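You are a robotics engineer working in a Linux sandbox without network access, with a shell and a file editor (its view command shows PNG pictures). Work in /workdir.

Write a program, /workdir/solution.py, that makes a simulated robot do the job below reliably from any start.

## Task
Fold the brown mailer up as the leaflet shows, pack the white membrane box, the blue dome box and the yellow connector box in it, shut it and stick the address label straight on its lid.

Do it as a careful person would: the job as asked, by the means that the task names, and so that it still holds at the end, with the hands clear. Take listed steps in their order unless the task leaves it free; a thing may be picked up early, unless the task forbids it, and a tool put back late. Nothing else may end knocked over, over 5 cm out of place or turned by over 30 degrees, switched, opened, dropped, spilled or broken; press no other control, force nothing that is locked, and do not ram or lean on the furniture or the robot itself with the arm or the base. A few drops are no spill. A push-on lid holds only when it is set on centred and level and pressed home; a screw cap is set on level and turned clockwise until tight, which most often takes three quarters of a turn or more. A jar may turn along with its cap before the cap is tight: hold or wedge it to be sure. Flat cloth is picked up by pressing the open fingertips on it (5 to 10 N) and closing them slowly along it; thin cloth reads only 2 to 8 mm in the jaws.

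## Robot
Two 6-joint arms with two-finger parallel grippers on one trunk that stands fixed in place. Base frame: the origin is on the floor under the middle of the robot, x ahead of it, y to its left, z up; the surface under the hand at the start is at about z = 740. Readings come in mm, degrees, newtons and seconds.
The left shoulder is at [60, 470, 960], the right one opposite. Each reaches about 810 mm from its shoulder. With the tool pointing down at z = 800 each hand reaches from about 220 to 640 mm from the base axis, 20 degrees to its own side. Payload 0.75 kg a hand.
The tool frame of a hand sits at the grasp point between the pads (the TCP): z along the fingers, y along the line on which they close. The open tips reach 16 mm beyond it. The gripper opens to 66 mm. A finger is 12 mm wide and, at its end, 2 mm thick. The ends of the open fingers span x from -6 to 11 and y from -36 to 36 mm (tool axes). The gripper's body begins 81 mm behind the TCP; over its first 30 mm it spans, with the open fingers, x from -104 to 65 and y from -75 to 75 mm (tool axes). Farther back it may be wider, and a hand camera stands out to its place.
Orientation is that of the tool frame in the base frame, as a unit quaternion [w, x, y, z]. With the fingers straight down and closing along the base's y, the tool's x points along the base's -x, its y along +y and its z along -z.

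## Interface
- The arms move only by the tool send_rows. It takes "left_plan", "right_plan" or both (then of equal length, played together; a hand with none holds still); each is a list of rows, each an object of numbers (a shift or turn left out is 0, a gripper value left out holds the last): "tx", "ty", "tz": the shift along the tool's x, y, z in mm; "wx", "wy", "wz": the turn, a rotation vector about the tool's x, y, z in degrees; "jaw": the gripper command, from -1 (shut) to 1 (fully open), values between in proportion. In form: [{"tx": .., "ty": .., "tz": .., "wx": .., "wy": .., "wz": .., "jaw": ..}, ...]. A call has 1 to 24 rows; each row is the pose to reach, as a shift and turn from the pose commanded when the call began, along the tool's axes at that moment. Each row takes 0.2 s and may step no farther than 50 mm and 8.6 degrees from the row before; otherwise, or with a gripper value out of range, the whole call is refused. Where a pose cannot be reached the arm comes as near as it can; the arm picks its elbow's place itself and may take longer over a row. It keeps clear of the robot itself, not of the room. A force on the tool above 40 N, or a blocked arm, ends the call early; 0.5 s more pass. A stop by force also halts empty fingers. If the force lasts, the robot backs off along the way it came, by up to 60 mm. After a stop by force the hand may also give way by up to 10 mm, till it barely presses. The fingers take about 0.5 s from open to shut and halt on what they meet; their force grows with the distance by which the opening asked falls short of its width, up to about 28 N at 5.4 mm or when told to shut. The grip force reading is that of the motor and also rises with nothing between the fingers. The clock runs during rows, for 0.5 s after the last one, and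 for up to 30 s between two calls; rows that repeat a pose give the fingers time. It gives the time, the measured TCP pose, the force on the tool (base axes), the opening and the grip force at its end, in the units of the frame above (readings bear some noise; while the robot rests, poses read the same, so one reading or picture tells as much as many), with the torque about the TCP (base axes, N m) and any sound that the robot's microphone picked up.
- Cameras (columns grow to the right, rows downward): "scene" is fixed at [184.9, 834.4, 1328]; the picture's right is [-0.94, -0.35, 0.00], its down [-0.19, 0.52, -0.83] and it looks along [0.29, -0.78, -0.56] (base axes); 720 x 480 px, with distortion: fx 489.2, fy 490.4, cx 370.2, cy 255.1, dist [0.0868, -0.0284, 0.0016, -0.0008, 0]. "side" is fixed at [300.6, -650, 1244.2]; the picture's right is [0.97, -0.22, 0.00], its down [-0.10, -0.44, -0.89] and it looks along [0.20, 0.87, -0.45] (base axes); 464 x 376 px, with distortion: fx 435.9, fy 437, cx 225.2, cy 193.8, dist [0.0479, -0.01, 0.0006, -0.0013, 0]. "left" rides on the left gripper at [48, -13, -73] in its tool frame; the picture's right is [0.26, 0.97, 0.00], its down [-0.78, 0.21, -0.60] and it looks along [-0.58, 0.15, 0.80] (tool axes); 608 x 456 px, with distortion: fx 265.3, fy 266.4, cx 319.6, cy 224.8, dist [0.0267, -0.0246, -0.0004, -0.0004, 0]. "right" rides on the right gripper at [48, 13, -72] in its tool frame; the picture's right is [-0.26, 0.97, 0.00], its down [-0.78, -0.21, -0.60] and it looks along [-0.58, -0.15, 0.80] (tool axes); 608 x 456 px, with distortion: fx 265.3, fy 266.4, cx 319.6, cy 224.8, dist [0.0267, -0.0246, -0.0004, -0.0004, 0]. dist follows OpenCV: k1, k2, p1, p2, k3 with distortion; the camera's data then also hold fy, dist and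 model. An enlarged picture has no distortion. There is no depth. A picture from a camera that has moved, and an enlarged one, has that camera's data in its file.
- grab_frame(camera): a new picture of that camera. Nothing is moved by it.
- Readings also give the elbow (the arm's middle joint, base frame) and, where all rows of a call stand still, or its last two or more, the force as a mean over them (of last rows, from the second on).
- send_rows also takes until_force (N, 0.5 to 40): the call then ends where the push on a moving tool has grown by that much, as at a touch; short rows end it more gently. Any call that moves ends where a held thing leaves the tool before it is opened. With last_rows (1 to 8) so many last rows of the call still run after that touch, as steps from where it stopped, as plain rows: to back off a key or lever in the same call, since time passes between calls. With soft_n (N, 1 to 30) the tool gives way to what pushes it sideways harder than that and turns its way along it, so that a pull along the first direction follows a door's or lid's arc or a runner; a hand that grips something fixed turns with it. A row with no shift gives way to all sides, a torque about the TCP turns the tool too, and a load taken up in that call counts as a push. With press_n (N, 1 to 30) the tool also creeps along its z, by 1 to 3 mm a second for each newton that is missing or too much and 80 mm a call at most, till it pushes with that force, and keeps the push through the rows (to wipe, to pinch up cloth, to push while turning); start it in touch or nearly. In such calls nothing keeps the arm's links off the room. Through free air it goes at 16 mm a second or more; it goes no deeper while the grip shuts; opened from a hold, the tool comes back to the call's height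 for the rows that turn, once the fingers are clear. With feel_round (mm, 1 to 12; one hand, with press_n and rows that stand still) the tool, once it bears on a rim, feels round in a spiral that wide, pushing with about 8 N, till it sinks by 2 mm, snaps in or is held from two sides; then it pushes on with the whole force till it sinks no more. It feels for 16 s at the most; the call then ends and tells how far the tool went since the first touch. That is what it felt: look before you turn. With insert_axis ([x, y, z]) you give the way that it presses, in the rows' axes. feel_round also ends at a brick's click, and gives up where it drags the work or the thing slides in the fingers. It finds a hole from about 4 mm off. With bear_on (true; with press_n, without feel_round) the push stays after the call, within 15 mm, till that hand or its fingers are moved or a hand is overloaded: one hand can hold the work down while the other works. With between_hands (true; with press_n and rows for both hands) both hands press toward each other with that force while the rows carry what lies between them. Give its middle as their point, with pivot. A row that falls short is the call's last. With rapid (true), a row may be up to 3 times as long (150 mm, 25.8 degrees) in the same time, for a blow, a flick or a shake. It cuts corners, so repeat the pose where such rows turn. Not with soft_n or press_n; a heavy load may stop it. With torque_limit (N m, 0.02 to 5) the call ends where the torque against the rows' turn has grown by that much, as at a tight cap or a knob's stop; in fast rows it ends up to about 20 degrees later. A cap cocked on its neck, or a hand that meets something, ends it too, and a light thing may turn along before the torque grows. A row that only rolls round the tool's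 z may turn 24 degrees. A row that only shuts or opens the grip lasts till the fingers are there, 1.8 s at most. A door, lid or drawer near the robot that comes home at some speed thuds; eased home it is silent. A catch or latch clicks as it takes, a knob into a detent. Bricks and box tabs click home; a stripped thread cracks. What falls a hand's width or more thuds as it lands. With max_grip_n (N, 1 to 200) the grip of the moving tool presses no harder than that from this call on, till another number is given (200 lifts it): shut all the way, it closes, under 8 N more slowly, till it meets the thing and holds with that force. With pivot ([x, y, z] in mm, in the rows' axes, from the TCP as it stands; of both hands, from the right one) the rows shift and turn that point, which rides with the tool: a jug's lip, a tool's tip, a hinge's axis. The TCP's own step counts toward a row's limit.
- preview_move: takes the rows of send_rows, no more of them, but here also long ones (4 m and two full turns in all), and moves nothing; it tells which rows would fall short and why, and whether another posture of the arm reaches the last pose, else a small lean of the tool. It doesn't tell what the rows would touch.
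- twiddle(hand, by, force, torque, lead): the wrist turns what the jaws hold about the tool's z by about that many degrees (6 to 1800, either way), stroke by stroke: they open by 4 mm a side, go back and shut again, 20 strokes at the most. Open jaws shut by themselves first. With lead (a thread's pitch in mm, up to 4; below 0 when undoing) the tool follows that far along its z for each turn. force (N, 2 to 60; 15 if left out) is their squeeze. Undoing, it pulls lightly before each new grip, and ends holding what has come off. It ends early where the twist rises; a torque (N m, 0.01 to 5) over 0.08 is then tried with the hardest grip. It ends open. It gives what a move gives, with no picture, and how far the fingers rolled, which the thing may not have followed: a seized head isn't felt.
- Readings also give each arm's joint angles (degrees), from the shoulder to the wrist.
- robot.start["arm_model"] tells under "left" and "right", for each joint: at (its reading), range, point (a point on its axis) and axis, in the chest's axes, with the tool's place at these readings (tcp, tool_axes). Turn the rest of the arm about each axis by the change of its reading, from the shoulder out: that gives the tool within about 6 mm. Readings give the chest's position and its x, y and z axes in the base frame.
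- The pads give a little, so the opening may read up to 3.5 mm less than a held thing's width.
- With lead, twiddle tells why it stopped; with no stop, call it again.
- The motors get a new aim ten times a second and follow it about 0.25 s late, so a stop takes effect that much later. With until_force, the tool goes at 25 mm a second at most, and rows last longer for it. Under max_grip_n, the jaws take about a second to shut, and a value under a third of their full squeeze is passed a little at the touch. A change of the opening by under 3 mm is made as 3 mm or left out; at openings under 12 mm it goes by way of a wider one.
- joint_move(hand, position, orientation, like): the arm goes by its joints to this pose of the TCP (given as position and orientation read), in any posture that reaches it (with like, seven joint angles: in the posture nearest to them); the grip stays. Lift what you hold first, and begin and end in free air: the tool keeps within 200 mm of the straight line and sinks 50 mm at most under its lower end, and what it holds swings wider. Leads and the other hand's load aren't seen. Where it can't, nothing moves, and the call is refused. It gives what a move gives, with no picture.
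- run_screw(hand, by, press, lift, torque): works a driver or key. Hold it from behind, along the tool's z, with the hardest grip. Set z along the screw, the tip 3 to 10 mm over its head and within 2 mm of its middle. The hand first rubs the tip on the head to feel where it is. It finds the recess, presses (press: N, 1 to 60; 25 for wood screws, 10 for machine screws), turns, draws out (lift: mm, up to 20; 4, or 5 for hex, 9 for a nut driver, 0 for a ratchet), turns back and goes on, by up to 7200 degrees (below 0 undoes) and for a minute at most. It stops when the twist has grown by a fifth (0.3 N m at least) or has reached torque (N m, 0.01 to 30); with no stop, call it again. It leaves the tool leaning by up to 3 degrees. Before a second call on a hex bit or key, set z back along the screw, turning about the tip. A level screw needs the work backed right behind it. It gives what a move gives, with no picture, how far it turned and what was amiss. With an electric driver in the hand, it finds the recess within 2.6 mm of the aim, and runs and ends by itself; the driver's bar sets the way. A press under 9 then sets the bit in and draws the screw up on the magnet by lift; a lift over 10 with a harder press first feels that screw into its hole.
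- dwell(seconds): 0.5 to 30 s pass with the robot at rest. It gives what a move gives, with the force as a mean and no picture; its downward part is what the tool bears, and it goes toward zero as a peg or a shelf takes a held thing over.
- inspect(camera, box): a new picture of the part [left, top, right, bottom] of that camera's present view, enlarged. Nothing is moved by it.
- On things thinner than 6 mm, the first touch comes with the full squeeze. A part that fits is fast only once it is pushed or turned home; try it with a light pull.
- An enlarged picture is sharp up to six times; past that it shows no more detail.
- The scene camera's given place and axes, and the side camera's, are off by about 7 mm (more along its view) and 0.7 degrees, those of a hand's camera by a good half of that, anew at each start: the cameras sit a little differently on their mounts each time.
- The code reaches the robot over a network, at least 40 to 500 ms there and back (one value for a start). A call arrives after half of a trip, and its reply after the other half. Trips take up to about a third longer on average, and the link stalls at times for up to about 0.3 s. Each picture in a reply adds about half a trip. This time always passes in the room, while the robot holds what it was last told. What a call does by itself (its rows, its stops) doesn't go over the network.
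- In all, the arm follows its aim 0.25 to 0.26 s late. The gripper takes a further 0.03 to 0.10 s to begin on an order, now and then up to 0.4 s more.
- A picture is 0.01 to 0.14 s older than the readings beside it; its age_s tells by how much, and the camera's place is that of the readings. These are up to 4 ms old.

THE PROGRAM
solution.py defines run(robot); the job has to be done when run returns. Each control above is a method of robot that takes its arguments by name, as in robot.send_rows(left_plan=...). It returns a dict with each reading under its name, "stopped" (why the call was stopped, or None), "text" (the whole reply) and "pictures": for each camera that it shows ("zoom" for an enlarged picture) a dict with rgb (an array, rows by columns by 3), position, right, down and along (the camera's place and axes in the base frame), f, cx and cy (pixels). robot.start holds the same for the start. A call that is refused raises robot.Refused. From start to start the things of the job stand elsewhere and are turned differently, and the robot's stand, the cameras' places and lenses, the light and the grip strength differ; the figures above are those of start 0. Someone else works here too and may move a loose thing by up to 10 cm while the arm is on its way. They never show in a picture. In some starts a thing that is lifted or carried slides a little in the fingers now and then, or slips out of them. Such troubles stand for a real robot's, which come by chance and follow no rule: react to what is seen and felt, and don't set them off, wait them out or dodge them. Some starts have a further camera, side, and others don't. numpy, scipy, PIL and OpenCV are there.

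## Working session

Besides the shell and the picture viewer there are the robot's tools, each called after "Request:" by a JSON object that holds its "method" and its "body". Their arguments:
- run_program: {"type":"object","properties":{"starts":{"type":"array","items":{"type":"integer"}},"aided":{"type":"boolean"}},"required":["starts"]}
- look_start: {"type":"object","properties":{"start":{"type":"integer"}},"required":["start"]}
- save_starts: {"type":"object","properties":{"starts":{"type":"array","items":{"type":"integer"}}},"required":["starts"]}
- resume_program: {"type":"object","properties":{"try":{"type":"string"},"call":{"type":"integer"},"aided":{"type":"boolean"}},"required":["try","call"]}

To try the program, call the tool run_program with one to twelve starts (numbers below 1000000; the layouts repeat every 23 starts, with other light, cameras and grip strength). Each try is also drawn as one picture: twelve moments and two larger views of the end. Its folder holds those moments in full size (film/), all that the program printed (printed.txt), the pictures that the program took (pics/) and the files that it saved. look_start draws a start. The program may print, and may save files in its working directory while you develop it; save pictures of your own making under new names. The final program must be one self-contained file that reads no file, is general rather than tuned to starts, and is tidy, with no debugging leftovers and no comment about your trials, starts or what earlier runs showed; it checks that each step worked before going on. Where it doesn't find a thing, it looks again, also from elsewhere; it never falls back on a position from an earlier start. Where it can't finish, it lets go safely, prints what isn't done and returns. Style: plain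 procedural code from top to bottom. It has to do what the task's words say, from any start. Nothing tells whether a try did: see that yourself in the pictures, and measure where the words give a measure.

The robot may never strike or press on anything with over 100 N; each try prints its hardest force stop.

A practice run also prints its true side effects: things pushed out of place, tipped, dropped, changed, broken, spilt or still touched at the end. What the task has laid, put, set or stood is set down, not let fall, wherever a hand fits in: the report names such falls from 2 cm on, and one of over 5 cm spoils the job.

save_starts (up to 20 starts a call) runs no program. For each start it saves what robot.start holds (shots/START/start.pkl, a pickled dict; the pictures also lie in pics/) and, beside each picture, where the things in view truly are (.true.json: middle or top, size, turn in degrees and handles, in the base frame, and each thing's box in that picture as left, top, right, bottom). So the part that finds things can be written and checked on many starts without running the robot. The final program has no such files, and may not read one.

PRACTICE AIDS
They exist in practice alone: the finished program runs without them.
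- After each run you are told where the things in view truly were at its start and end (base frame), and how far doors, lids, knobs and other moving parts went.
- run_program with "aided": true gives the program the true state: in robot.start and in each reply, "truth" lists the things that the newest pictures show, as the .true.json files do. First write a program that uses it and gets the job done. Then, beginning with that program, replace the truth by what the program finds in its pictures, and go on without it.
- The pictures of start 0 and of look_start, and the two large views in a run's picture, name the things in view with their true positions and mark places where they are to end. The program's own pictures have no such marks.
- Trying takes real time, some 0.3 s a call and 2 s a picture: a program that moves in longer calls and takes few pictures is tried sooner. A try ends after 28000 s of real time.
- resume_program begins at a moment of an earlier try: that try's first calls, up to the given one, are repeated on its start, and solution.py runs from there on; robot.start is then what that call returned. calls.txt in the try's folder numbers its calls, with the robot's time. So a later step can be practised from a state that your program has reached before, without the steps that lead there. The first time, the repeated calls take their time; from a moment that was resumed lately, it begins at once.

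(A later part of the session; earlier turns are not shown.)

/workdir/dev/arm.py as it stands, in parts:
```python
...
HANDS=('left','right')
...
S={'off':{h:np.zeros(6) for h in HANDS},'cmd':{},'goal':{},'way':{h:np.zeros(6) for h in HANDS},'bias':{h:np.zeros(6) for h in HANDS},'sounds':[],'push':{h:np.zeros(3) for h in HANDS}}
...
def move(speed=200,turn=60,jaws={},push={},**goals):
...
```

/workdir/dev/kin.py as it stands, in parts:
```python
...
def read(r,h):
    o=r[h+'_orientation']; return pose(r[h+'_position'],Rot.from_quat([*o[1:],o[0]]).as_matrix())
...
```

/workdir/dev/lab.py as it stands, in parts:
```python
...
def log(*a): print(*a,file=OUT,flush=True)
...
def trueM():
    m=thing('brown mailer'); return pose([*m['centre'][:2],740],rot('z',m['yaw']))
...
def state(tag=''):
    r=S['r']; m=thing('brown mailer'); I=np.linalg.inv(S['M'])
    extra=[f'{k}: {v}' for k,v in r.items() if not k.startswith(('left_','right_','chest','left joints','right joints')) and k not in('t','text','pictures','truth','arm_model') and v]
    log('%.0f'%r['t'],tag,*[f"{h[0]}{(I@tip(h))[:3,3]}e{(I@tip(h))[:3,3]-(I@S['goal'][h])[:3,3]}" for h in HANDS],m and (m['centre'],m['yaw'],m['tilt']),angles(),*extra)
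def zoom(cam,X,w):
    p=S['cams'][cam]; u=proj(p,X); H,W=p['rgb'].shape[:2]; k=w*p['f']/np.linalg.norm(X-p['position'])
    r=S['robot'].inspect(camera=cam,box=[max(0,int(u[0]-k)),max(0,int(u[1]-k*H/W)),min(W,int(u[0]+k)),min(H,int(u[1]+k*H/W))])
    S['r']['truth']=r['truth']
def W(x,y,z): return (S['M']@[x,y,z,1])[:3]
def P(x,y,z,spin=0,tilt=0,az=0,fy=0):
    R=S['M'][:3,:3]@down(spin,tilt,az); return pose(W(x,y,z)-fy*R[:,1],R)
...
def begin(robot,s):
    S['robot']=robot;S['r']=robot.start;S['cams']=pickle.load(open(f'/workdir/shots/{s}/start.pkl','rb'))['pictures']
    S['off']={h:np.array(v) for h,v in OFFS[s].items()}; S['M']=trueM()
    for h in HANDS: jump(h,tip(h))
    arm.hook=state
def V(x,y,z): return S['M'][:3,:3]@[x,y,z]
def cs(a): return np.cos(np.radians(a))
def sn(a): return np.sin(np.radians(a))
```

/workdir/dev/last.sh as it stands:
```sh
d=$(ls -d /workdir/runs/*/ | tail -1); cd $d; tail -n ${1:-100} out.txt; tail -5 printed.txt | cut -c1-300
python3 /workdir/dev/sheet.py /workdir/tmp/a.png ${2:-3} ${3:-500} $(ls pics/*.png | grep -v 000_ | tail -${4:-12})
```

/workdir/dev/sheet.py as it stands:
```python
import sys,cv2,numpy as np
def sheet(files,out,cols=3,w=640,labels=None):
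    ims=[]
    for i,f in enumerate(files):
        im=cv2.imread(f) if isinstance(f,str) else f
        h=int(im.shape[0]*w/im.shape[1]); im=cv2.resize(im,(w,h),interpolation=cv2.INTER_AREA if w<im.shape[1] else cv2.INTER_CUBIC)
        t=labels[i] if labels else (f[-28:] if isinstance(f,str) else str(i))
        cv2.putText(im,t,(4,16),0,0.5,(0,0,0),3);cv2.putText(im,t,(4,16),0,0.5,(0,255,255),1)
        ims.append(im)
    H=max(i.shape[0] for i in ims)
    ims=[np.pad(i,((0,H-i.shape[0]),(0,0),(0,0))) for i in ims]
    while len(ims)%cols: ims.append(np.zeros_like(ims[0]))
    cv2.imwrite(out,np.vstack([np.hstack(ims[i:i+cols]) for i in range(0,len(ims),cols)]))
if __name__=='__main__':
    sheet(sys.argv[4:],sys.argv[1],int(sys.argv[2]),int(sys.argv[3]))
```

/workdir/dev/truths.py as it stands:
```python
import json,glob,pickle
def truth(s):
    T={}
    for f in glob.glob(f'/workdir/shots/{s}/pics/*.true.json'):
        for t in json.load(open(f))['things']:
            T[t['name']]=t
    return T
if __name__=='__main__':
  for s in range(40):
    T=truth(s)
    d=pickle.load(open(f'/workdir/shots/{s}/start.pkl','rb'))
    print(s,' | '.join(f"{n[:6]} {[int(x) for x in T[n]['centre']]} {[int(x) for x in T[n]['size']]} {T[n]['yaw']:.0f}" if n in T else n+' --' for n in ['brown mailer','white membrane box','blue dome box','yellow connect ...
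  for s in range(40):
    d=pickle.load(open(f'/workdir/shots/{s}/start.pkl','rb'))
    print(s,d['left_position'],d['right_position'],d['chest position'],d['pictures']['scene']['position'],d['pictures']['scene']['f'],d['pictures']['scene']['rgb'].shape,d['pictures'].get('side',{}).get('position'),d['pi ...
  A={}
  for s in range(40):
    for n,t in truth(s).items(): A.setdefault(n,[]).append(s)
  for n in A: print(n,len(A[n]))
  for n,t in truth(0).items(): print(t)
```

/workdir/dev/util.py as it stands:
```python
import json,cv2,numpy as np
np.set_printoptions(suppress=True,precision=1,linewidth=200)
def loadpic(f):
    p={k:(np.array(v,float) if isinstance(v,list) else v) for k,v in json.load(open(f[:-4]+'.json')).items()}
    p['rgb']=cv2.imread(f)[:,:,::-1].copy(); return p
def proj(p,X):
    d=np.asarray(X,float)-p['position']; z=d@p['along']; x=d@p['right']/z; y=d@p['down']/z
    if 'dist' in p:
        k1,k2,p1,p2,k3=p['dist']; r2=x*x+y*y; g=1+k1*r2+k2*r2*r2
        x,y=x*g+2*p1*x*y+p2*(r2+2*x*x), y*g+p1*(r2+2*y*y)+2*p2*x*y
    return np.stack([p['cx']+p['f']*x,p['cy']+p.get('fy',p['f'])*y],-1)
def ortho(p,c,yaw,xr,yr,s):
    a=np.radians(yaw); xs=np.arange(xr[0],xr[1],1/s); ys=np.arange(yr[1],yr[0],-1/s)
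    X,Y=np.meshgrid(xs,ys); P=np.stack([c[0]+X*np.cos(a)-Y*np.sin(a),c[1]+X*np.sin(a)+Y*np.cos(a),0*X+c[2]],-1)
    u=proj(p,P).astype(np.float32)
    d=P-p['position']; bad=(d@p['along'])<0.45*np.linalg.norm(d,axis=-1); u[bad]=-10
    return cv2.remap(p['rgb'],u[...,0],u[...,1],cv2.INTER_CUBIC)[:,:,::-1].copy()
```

View /workdir/tmp/a.png

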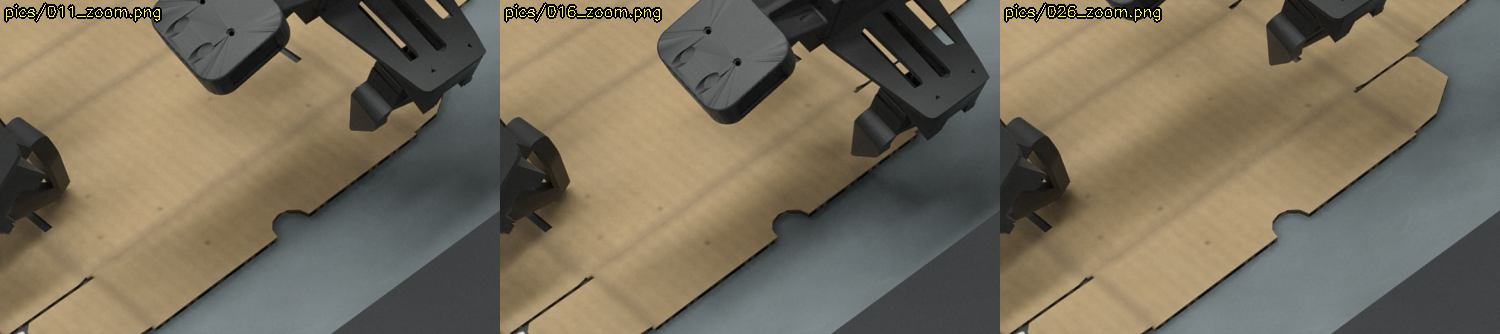

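```bash
cd /workdir; cat > solution.py <<'E'
import sys
sys.path.insert(0,'/workdir/dev')
from lab import *
def run(robot):
    begin(robot,12)
    L=lambda z:P(-70,20,z,0,40,0)
    R=lambda y,z,t=20:P(65,y,z,180,t,90,34)
    move(left=L(30),right=R(-106,30),jaws={'left':40})
    move(left=L(6),right=R(-104,6),speed=50)
    move(left=L(6),push={'left':[0,0,-15]})
    for t in (0,10,30,20):
        log('tilt',t)
        move(right=[R(-106,15,t),R(-102,0,t)],push={'right':V(0,0,0)},speed=50)
        move(right=R(-102,0,t),push={'right':V(0,0,-3)},speed=50)
        move(right=R(-96,0,t),push={'right':V(0,5,-2)},speed=10)
        move(right=R(-96,3,t),push={'right':V(0,3,1)},speed=10)
        move(right=[R(-47.5-49*cs(a),49*sn(a),t) for a in (10,18)],speed=30)
    for a in (30,45): move(right=R(-47.5-49*cs(a),49*sn(a)),speed=30,push={'right':V(0,2*cs(a)+sn(a),cs(a)-2*sn(a))})
    zoom('scene',W(0,-50,20),130)
    move(right=R(-105,30),push={'right':V(0,0,0)},speed=50)
    move(right=[R(-105,6),R(-88,6)],speed=50)
    zoom('scene',W(0,-50,20),130)
    def A(a,r=38): return R(-47.5-r*cs(a)-2.5*sn(a),1.5+r*sn(a)-2.5*cs(a))
    move(right=[A(a) for a in (30,45,60)],speed=50)
    move(right=[A(a,47) for a in (45,25)],speed=50)
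    for top in (90,110,130,150):
        move(right=[A(a) for a in range(top-50,top+1,10)],speed=50)
        if top==130: zoom('scene',W(0,-50,20),130)
        move(right=[A(a) for a in range(top,top-61,-10)],speed=50)
E
```

```text
(no output)
```

Request:
{"method": "run_program", "body": {"starts": [12], "aided": true}}

```text
start 12: the program ran to its end; ended at 48 s after 42 calls; force stops 0; side effects: pk box is still touched; picture: runs/011_start12/film.png
truly, at the start (base frame, mm): brown mailer middle [395.0, 18.0, 741.0], turned -88.0 degrees; white membrane box middle [310.0, 208.0, 748.0], turned -102.0 degrees; brown mailer inside top [399.0, 18.0, 743.0], turned -88.0 degrees; blue dome box middle [494.0, 276.0, 748.0], turned -14.0 degrees; yellow connector box middle [623.0, 177.0, 748.0], turned -95.0 degrees; address label middle [299.0, -358.0, 815.0], turned -80.0 degrees; brown mailer right front ear middle [328.0, -95.0, 741.0], turned to -0.0 degrees (shut 90.0, open 0.0); brown mailer right outer wall middle [400.0, -100.0, 741.0], turned to -0.0 degrees (shut 90.0, open 0.0); brown mailer right wall top middle [401.0, -128.0, 741.0], turned to 0.0 degrees (shut 90.0, open 0.0); brown mailer right inner wall middle [402.0, -155.0, 741.0], turned to 0.0 degrees (shut 90.0, open 0.0); brown mailer front wall middle [322.0, 15.0, 741.0], turned to 0.0 degrees (shut 90.0, open 0.0); brown mailer right back ear middle [471.0, -90.0, 741.0], turned to 0.0 degrees (shut 90.0, open 0.0); brown mailer back wall middle [468.0, 21.0, 741.0], turned to -0.0 degrees (shut 90.0, open 0.0); brown mailer left inner wall middle [388.0, 191.0, 741.0], turned to 0.0 degrees (shut 90.0, open 0.0); brown mailer left wall top middle [389.0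, 164.0, 741.0], turned to 0.0 degrees (shut 90.0, open 0.0); brown mailer right lid wing middle [544.0, -76.0, 741.0], turned to 0.0 degrees (shut 90.0, open 0.0)
truly, at the end (base frame, mm): brown mailer middle [401.0, 18.0, 741.0], turned -85.0 degrees; white membrane box middle [310.0, 208.0, 748.0], turned -102.0 degrees; brown mailer inside top [405.0, 18.0, 743.0], turned -85.0 degrees; blue dome box middle [494.0, 276.0, 748.0], turned -14.0 degrees; yellow connector box middle [623.0, 177.0, 748.0], turned -95.0 degrees; address label middle [299.0, -358.0, 815.0], turned -80.0 degrees; brown mailer left outer wall middle [390.0, 135.0, 742.0], turned to 0.1 degrees (shut 90.0, open 0.0); brown mailer left back ear middle [462.0, 134.0, 742.0], turned to 0.1 degrees (shut 90.0, open 0.0); brown mailer left wall top middle [388.0, 163.0, 742.0], turned to -0.0 degrees (shut 90.0, open 0.0); brown mailer right front ear middle [339.0, -99.0, 742.0], turned to 0.0 degrees (shut 90.0, open 0.0); brown mailer right outer wall middle [411.0, -100.0, 742.0], turned to 0.2 degrees (shut 90.0, open 0.0); brown mailer back wall middle [473.0, 24.0, 741.0], turned to 0.0 degrees (shut 90.0, open 0.0); brown mailer front wall middle [328.0, 11.0, 742.0], turned to 0.0 degrees (shut 90.0, open 0.0); brown mailer left inner wall middle [386.0, 190.0, 742.0], turned to -0.0 degrees (shut 90.0, open 0.0); brown mailer left front ear middle [320.0, 122.0, 742.0], turned to 0.0 degrees (shut 90.0, open 0.0); brown mailer right wall top middle [413.0, -128.0, 742.0], turned to -0.0 degrees (shut 90.0, open 0.0)
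truly, parts that move: brown mailer right front ear turns from 90 (shut) to 0 (open) degrees: -0 at the start, -0 to -0 on the way, 0 at the end; brown mailer right outer wall turns from 90 (shut) to 0 (open) degrees: -0 at the start, -0 to 0.2 on the way, 0.2 at the end; brown mailer right wall top turns from 90 (shut) to 0 (open) degrees: 0 at the start, 0 to 0 on the way, -0 at the end; brown mailer right inner wall turns from 90 (shut) to 0 (open) degrees: 0 at the start, 0 to 0 on the way, 0 at the end; brown mailer front wall turns from 90 (shut) to 0 (open) degrees: 0 at the start, 0 to 1.6 on the way, 0 at the end; brown mailer right back ear turns from 90 (shut) to 0 (open) degrees: 0 at the start, 0 to 0 on the way, 0 at the end; brown mailer back wall turns from 90 (shut) to 0 (open) degrees: -0 at the start, -0 to 0.1 on the way, 0 at the end; brown mailer left inner wall turns from 90 (shut) to 0 (open) degrees: 0 at the start, 0 to 0 on the way, -0 at the end
```

```bash
cd /workdir; bash dev/last.sh 100 3 500 | sed 's/ l\[.* r\[/ r[/'
```

```text
4  r[ 65.4 -74.0  40.9]e[ 0.4  0.0 -0.7] ([395.0, 18.0, 741.0], -88.0, 0) 
5  r[ 64.3 -72.3  16.7]e[-0.7 -0.2 -0.9] ([395.0, 18.0, 741.0], -88.0, 0) 
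6  r[ 64.2 -71.8  16.7]e[-0.8  0.3 -0.9] ([395.0, 18.0, 741.0], -88.0, 0) 
tilt 0
7  r[ 63.6 -67.2   1.6]e[-1.4  0.8  1.6] ([395.0, 18.0, 741.0], -88.0, 0) 
8  r[ 63.2 -67.0   1.6]e[-1.8  1.0  1.6] ([395.0, 18.0, 741.0], -88.0, 0) 
9  r[ 68.2 -49.2   2.1]e[ 3.2 12.8  2.1] ([396.0, 18.0, 741.0], -87.0, 0) 
10  r[ 73.2 -47.0   1.9]e[ 8.2 15.0 -1.1] ([396.0, 18.0, 741.0], -87.0, 0) 
12  r[ 69.5 -46.2  15.4]e[ 4.5 13.9  0.2] ([396.0, 18.0, 741.0], -87.0, 0) 
tilt 10
13  r[ 62.1 -66.3   7.7]e[-2.9  2.2  1.8] ([396.0, 18.0, 741.0], -87.0, 0) 
13  r[ 64.4 -67.7   4.6]e[-0.6  0.8 -1.3] ([396.0, 18.0, 741.0], -87.0, 0) 
15  r[ 69.6 -58.3   4.7]e[ 4.6  4.3 -1.2] ([398.0, 18.0, 741.0], -86.0, 0) 
16  r[ 70.5 -56.7   6.0]e[ 5.5  5.8 -2.9] ([399.0, 18.0, 741.0], -86.0, 0) fw=2
17  r[ 70.0 -47.6  21.3]e[ 5.0 13.0  0.3] ([399.0, 18.0, 741.0], -86.0, 0) fw=1
tilt 30
18  r[ 65.3 -71.7  16.4]e[ 0.3  0.9 -0.6] ([399.0, 18.0, 741.0], -86.0, 0) fw=1
19  r[ 64.9 -71.1  16.8]e[-0.1  1.5 -0.2] ([399.0, 18.0, 741.0], -86.0, 0) fw=1
20  r[ 70.3 -59.6  16.6]e[ 5.3  7.0 -0.4] ([400.0, 18.0, 741.0], -86.0, 0) 
21  r[ 71.3 -57.8  19.7]e[ 6.3  8.8 -0.3] ([400.0, 18.0, 741.0], -86.0, 0) 
22  r[ 72.9 -54.2  31.7]e[ 7.9 10.5 -0.4] ([400.0, 18.0, 741.0], -86.0, 0) 
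tilt 20
24  r[ 64.7 -67.2  11.7]e[-0.3  2.8  0.1] ([400.0, 18.0, 741.0], -86.0, 0) 
25  r[ 64.9 -69.1  10.6]e[-0.1  1.0 -1.1] ([400.0, 18.0, 741.0], -86.0, 0) 
26  r[ 69.5 -55.8  10.9]e[ 4.5  8.3 -0.7] ([400.0, 18.0, 741.0], -85.0, 0) 
27  r[ 71.6 -54.9  13.8]e[ 6.6  9.2 -0.8] ([401.0, 18.0, 741.0], -85.0, 0) 
28  r[ 69.9 -50.5  28.9]e[ 4.9 11.6  2.1] ([401.0, 18.0, 741.0], -85.0, 0) 
29  r[ 69.4 -50.3  35.4]e[ 4.4  7.7 -0.7] ([401.0, 18.0, 741.0], -85.0, 0) 
30  r[ 70.0 -41.9  46.1]e[ 5.0  8.3 -0.2] ([401.0, 18.0, 741.0], -85.0, 0) 
32  r[ 66.3 -72.9  40.5]e[ 1.3  0.1 -1.1] ([401.0, 18.0, 741.0], -85.0, 0) 
33  r[ 65.3 -56.1  17.8]e[ 0.3 -0.1  0.1] ([401.0, 18.0, 741.0], -85.0, 0) 
34  r[ 64.7 -37.7  42.9]e[-0.3 -1.0 -1.9] ([401.0, 18.0, 741.0], -85.0, 0) 
36  r[ 64.9 -59.1  31.3]e[-0.1  0.1  0.6] ([401.0, 18.0, 741.0], -85.0, 0) 
38  r[ 65.8 -17.6  51.2]e[0.8 0.5 0.1] ([401.0, 18.0, 741.0], -85.0, 0) 
39  r[ 66.2 -50.1  29.5]e[ 1.2 -0.4 -0.5] ([401.0, 18.0, 741.0], -85.0, 0) 
41  r[66.7 -5.4 50.4]e[ 1.7 -0.5  0.7] ([401.0, 18.0, 741.0], -85.0, 0) 
42  r[ 64.7 -42.2  39.1]e[-0.3 -0.3 -1.6] ([401.0, 18.0, 741.0], -85.0, 0) 
44  r[64.2  6.0 43.9]e[-0.8 -1.0  0.0] ([401.0, 18.0, 741.0], -85.0, 0) 
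45  r[ 65.3 -30.5  45.6]e[ 0.3  0.4 -2.4] ([401.0, 18.0, 741.0], -85.0, 0) 
47  r[64.2 16.6 34.4]e[-0.8  0.5  0.1] ([401.0, 18.0, 741.0], -85.0, 0) 
48  r[ 64.2 -17.5  48.7]e[-0.8  0.5 -2.5] ([401.0, 18.0, 741.0], -85.0, 0) 
```

```bash
cd /workdir; python3 - <<'E'
s=open('dev/lab.py').read()
s=s.replace("""[:3,3]}" for h in HANDS]""","""[:3,3]}F{[round(f) for f in r.get(h+'_contact_force',[])]}" for h in HANDS]""")
open('dev/lab.py','w').write(s)
E
cat > solution.py <<'E'
import sys
sys.path.insert(0,'/workdir/dev')
from lab import *
def run(robot):
    begin(robot,12)
    L=lambda z:P(-45,25,z,0,40,0)
    R=lambda y,z,t=20:P(55,y,z,180,t,90,33)
    move(left=L(30),right=R(-106,30),jaws={'left':40})
    move(left=L(6),right=R(-104,6),speed=50)
    move(left=L(5),push={'left':[0,0,-22]})
    L0=L(5)
    for t,N in ((20,6),(20,10)):
        S['M']=trueM()
        log('tilt',t,N)
        move(left=L0,right=[R(-106,15,t),R(-102,0,t)],push={'right':V(0,0,0),'left':[0,0,-22]},speed=50)
        move(right=R(-102,-2,t),push={'right':V(0,0,-3)},speed=50)
        move(left=L0,right=R(-97.5,-2,t),push={'right':V(0,N,-3),'left':V(0,-N/2,-22)},speed=10)
        for a in (0,2,4,8,14,20):
            move(right=R(-48.5-49*cs(a),49*sn(a),t),speed=20,push={'right':V(0,N*cs(a),-N*sn(a))})
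    for a in (30,40): move(right=R(-48.5-49*cs(a),49*sn(a)),speed=30,push={'right':V(0,N*cs(a)+2*sn(a),2*cs(a)-N*sn(a))})
    zoom('scene',W(0,-50,20),130)
    move(left=L0,right=R(-105,30),push={'right':V(0,0,0),'left':[0,0,-22]},speed=50)
    S['M']=trueM()
    move(right=[R(-105,2),R(-90,2)],speed=50)
    def A(a,r=38): return R(-48.5-r*cs(a)-1.5*sn(a),1.5+r*sn(a)-1.5*cs(a))
    move(right=[A(a) for a in (30,45,60)],speed=50)
    move(right=[A(a,47) for a in (45,25)],speed=50)
    for top in (90,110,130,150):
        move(right=[A(a) for a in range(top-50,top+1,10)],speed=50)
        if top==130: zoom('scene',W(0,-50,20),130)
        move(right=[A(a) for a in range(top,top-61,-10)],speed=50)
E
python3 dev/dry.py 12
```

```text
line | [29] | hands d405-d405 10
line | [29] | hands d405-d405 3
line | [31] | hands d405-d405 14
time 45
```

Request:
{"method": "run_program", "body": {"starts": [12], "aided": true}}

```text
start 12: the program ran to its end; ended at 42 s after 39 calls; force stops 0; side effects: pk box is still touched; picture: runs/012_start12/film.png
truly, at the start (base frame, mm): brown mailer middle [395.0, 18.0, 741.0], turned -88.0 degrees; white membrane box middle [310.0, 208.0, 748.0], turned -102.0 degrees; brown mailer inside top [399.0, 18.0, 743.0], turned -88.0 degrees; blue dome box middle [494.0, 276.0, 748.0], turned -14.0 degrees; yellow connector box middle [623.0, 177.0, 748.0], turned -95.0 degrees; address label middle [299.0, -358.0, 815.0], turned -80.0 degrees; brown mailer right front ear middle [328.0, -95.0, 741.0], turned to -0.0 degrees (shut 90.0, open 0.0); brown mailer right outer wall middle [400.0, -100.0, 741.0], turned to -0.0 degrees (shut 90.0, open 0.0); brown mailer right wall top middle [401.0, -128.0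, 741.0], turned to 0.0 degrees (shut 90.0, open 0.0); brown mailer right inner wall middle [402.0, -155.0, 741.0], turned to 0.0 degrees (shut 90.0, open 0.0); brown mailer front wall middle [322.0, 15.0, 741.0], turned to 0.0 degrees (shut 90.0, open 0.0); brown mailer right back ear middle [471.0, -90.0, 741.0], turned to 0.0 degrees (shut 90.0, open 0.0); brown mailer back wall middle [468.0, 21.0, 741.0], turned to -0.0 degrees (shut 90.0, open 0.0); brown mailer left inner wall middle [388.0, 191.0, 741.0], turned to 0.0 degrees (shut 90.0, open 0.0); brown mailer left wall top middle [389.0, 164.0, 741.0], turned to 0.0 degrees (shut 90.0, open 0.0); brown mailer right lid wing middle [544.0, -76.0, 741.0], turned to 0.0 degrees (shut 90.0, open 0.0)
truly, at the end (base frame, mm): brown mailer middle [404.0, 15.0, 741.0], turned -82.0 degrees; white membrane box middle [305.0, 208.0, 748.0], turned -103.0 degrees; brown mailer inside top [408.0, 16.0, 743.0], turned -82.0 degrees; blue dome box middle [494.0, 276.0, 748.0], turned -14.0 degrees; yellow connector box middle [623.0, 177.0, 748.0], turned -95.0 degrees; address label middle [299.0, -358.0, 815.0], turned -80.0 degrees; brown mailer left outer wall middle [386.0, 132.0, 742.0], turned to 0.4 degrees (shut 90.0, open 0.0); brown mailer back wall middle [476.0, 26.0, 742.0], turned to 0.2 degrees (shut 90.0, open 0.0); brown mailer left back ear middle [458.0, 135.0, 742.0], turned to 0.1 degrees (shut 90.0, open 0.0); brown mailer right outer wall middle [421.0, -102.0, 742.0], turned to 0.7 degrees (shut 90.0, open 0.0); brown mailer front wall middle [332.0, 4.0, 742.0], turned to 0.8 degrees (shut 90.0, open 0.0); brown mailer right front ear middle [349.0, -105.0, 742.0], turned to 0.3 degrees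 (shut 90.0, open 0.0); brown mailer left wall top middle [382.0, 159.0, 742.0], turned to 0.1 degrees (shut 90.0, open 0.0); brown mailer right wall top middle [425.0, -129.0, 742.0], turned to -0.0 degrees (shut 90.0, open 0.0); brown mailer left front ear middle [317.0, 114.0, 742.0], turned to 0.1 degrees (shut 90.0, open 0.0); brown mailer left inner wall middle [378.0, 186.0, 742.0], turned to 0.0 degrees (shut 90.0, open 0.0)
truly, parts that move: brown mailer right front ear turns from 90 (shut) to 0 (open) degrees: -0 at the start, -0 to 0.3 on the way, 0.3 at the end; brown mailer right outer wall turns from 90 (shut) to 0 (open) degrees: -0 at the start, -0 to 0.7 on the way, 0.7 at the end; brown mailer right wall top turns from 90 (shut) to 0 (open) degrees: 0 at the start, 0 to 0 on the way, -0 at the end; brown mailer right inner wall turns from 90 (shut) to 0 (open) degrees: 0 at the start, 0 to 0 on the way, -0 at the end; brown mailer front wall turns from 90 (shut) to 0 (open) degrees: 0 at the start, 0 to 2.2 on the way, 0.8 at the end; brown mailer right back ear turns from 90 (shut) to 0 (open) degrees: 0 at the start, 0 to 0 on the way, 0 at the end; brown mailer back wall turns from 90 (shut) to 0 (open) degrees: -0 at the start, -0 to 0.3 on the way, 0.2 at the end; brown mailer left inner wall turns from 90 (shut) to 0 (open) degrees: 0 at the start, 0 to 0 on the way, 0 at the end
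```

```bash
cd /workdir; bash dev/last.sh 100 3 500 | sed 's/ l\[[^e]*e/ le/'
```

```text
4  le[-1.4  2.2 -1.1]F[-2, 1, 2] r[ 55.7 -75.8  40.6]e[ 0.7 -0.8 -0.7]F[0, 0, 0] ([395.0, 18.0, 741.0], -88.0, 0) 
5  le[-1.1  2.0  0.9]F[-2, 2, 2] r[ 55.3 -72.8  15.6]e[ 0.3  0.1 -1.7]F[0, 0, 2] ([395.0, 18.0, 741.0], -88.0, 0) 
6  le[-1.1  2.5  1.0]F[-1, 3, 30] r[ 55.2 -72.7  15.5]e[ 0.2  0.3 -1.7]F[0, -1, 2] ([395.0, 18.0, 741.0], -88.0, 0) 
tilt 20 6
7  le[-1.1  2.5  1.0]F[-2, 3, 28] r[ 54.8 -71.2  10.7]e[-0.2 -0.2 -0.6]F[-3, -4, 3] ([395.0, 18.0, 741.0], -88.0, 0) 
8  le[-1.2  2.5  1.0]F[-2, 2, 28] r[ 54.6 -71.2  10.7]e[-0.4 -0.2  1.4]F[-4, -6, 9] ([395.0, 18.0, 741.0], -88.0, 0) 
9  le[-1.2  2.5  0.9]F[2, 3, 26] r[ 53.5 -65.6  10.5]e[-1.5  0.9  1.2]F[-6, -1, 4] ([395.0, 18.0, 741.0], -88.0, 0) 
10  le[-1.0  2.6  0.9]F[2, 4, 25] r[ 54.9 -63.0  11.0]e[-0.1  3.5 -0.3]F[-5, 5, -2] ([396.0, 17.0, 741.0], -87.0, 0) 
11  le[-1.0  2.8  0.9]F[2, 4, 26] r[ 56.6 -62.6  11.0]e[ 1.6  3.8 -2.0]F[-4, 7, -3] ([396.0, 17.0, 741.0], -87.0, 0) 
11  le[-0.9  2.8  0.9]F[3, 3, 26] r[ 58.6 -62.3  11.5]e[ 3.6  4.0 -3.2]F[-3, 4, -4] ([396.0, 17.0, 741.0], -87.0, 0) 
12  le[-0.9  2.8  0.9]F[1, 5, 29] r[ 72.4 -41.5  17.2]e[17.4 24.5 -0.9]F[0, 0, -2] ([396.0, 17.0, 741.0], -87.0, 0) fw=1
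13  le[-0.9  2.8  0.9]F[1, 6, 28] r[ 70.1 -40.1  22.2]e[15.1 24.9 -1.0]F[1, 0, -3] ([396.0, 17.0, 741.0], -87.0, 0) fw=1
14  le[-0.9  2.8  0.9]F[0, 5, 30] r[ 70.3 -39.8  26.2]e[15.3 23.7 -1.8]F[1, 0, -3] ([396.0, 17.0, 741.0], -87.0, 0) fw=1
tilt 20 10
15  le[-0.7  3.0  0.9]F[-2, 5, 32] r[ 55.9 -68.4  11.4]e[0.9 2.6 0.1]F[-1, -4, 2] ([396.0, 17.0, 741.0], -87.0, 0) fw=1
16  le[-0.6  2.9  0.9]F[-1, 3, 32] r[ 53.8 -68.6  10.7]e[-1.2  2.3  1.4]F[0, 2, 9] ([396.0, 17.0, 741.0], -87.0, 0) fw=1
17  le[-0.6  2.8  1.0]F[8, 2, 23] r[ 55.8 -62.4  10.8]e[0.8 4.1 1.5]F[-15, -6, 9] ([397.0, 17.0, 741.0], -86.0, 0) 
18  le[-0.5  2.9  1.2]F[9, 1, 27] r[ 60.1 -57.1  11.0]e[ 5.1  9.4 -0.3]F[-8, 4, 1] ([401.0, 16.0, 741.0], -84.0, 0) low=1 row=1
19  le[-0.6  2.9  1.1]F[10, 1, 26] r[ 63.4 -53.7  10.9]e[ 8.4 12.8 -2.1]F[-7, 4, -4] ([403.0, 15.0, 741.0], -83.0, 0) row=1
20  le[-0.6  3.0  1.1]F[9, 1, 25] r[ 65.4 -52.1  11.2]e[10.4 14.3 -3.5]F[-6, 3, -3] ([404.0, 15.0, 741.0], -82.0, 0) row=1
20  le[-0.7  3.0  1.1]F[9, 0, 25] r[ 65.6 -51.6  12.7]e[10.6 14.4 -5.5]F[-5, 4, -4] ([404.0, 15.0, 741.0], -82.0, 0) fw=2 row=1
21  le[-0.7  2.9  1.1]F[8, 1, 28] r[ 84.1 -26.7  21.0]e[29.1 38.4 -2.1]F[1, 1, -2] ([404.0, 15.0, 741.0], -82.0, 0) fw=1 row=1
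22  le[-0.7  2.8  1.1]F[8, 2, 26] r[ 79.2 -25.2  27.0]e[24.2 38.4 -1.0]F[0, 1, -2] ([404.0, 15.0, 741.0], -82.0, 0) fw=1 row=1
23  le[-0.7  2.8  1.0]F[8, -1, 28] r[ 81.3 -21.1  35.3]e[26.3 38.8 -0.5]F[-1, 1, -2] ([404.0, 15.0, 741.0], -82.0, 0) fw=1 row=1
24  le[-0.6  2.7  1.0]F[6, 1, 28] r[ 79.7 -19.6  39.8]e[24.7 35.4 -3.0]F[-1, 0, -2] ([404.0, 15.0, 741.0], -82.0, 0) fw=1 row=1
26  le[-0.5  2.8  1.0]F[2, 1, 33] r[ 54.5 -74.7  40.3]e[-0.5 -0.7 -1.0]F[2, 5, -2] ([404.0, 15.0, 741.0], -82.0, 0) fw=1
27  le[-0.3  2.9  1.0]F[1, 0, 31] r[ 52.8 -64.2  11.7]e[-2.2 -5.2 -1.6]F[-4, -5, 1] ([404.0, 15.0, 741.0], -82.0, 0) fw=1 row=1
28  le[-0.3  2.8  1.0]F[0, 1, 31] r[ 56.7 -39.1  41.8]e[ 1.7 -1.3 -3.2]F[0, 0, -3] ([404.0, 15.0, 741.0], -82.0, 0) fw=1 row=1
30  le[-0.3  2.8  1.0]F[1, 0, 30] r[ 55.2 -61.6  31.3]e[ 0.2 -0.9  0.0]F[0, 2, 2] ([404.0, 15.0, 741.0], -82.0, 0) fw=1 row=1
31  le[-0.3  2.8  1.0]F[1, 0, 30] r[ 55.0 -19.3  50.5]e[-0.0 -0.3 -0.3]F[-2, -4, 1] ([404.0, 15.0, 741.0], -82.0, 0) fw=1 row=1
33  le[-0.3  2.8  1.1]F[1, 0, 30] r[ 53.6 -50.4  29.9]e[-1.4  0.7 -0.6]F[0, 0, 2] ([404.0, 15.0, 741.0], -82.0, 0) fw=1 row=1
34  le[-0.3  2.8  1.1]F[1, -1, 30] r[54.3 -7.0 49.1]e[-0.7 -1.1  0.1]F[-2, -4, 0] ([404.0, 15.0, 741.0], -82.0, 0) fw=1 row=1
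36  le[-0.3  2.8  1.1]F[1, 0, 30] r[ 54.3 -42.7  38.6]e[-0.7  0.4 -2.3]F[4, 5, -2] ([404.0, 15.0, 741.0], -82.0, 0) fw=1 row=1
38  le[-0.3  2.8  1.1]F[1, 0, 30] r[55.0  5.3 42.2]e[ 0.0 -0.5 -0.6]F[-4, -4, 1] ([404.0, 15.0, 741.0], -82.0, 0) fw=1 row=1
39  le[-0.3  2.8  1.1]F[2, 0, 30] r[ 54.8 -32.6  46.3]e[-0.2 -0.7 -1.7]F[3, 5, -2] ([404.0, 15.0, 741.0], -82.0, 0) fw=1 row=1
41  le[-0.3  2.7  1.1]F[1, -1, 30] r[54.1 14.3 33.5]e[-0.9 -0.3  0.5]F[-3, -4, 1] ([404.0, 15.0, 741.0], -82.0, 0) fw=1 row=1
42  le[-0.3  2.7  1.1]F[2, -1, 30] r[ 55.7 -19.9  48.2]e[ 0.7 -0.9 -2.6]F[3, 6, -1] ([404.0, 15.0, 741.0], -82.0, 0) fw=1 row=1
```

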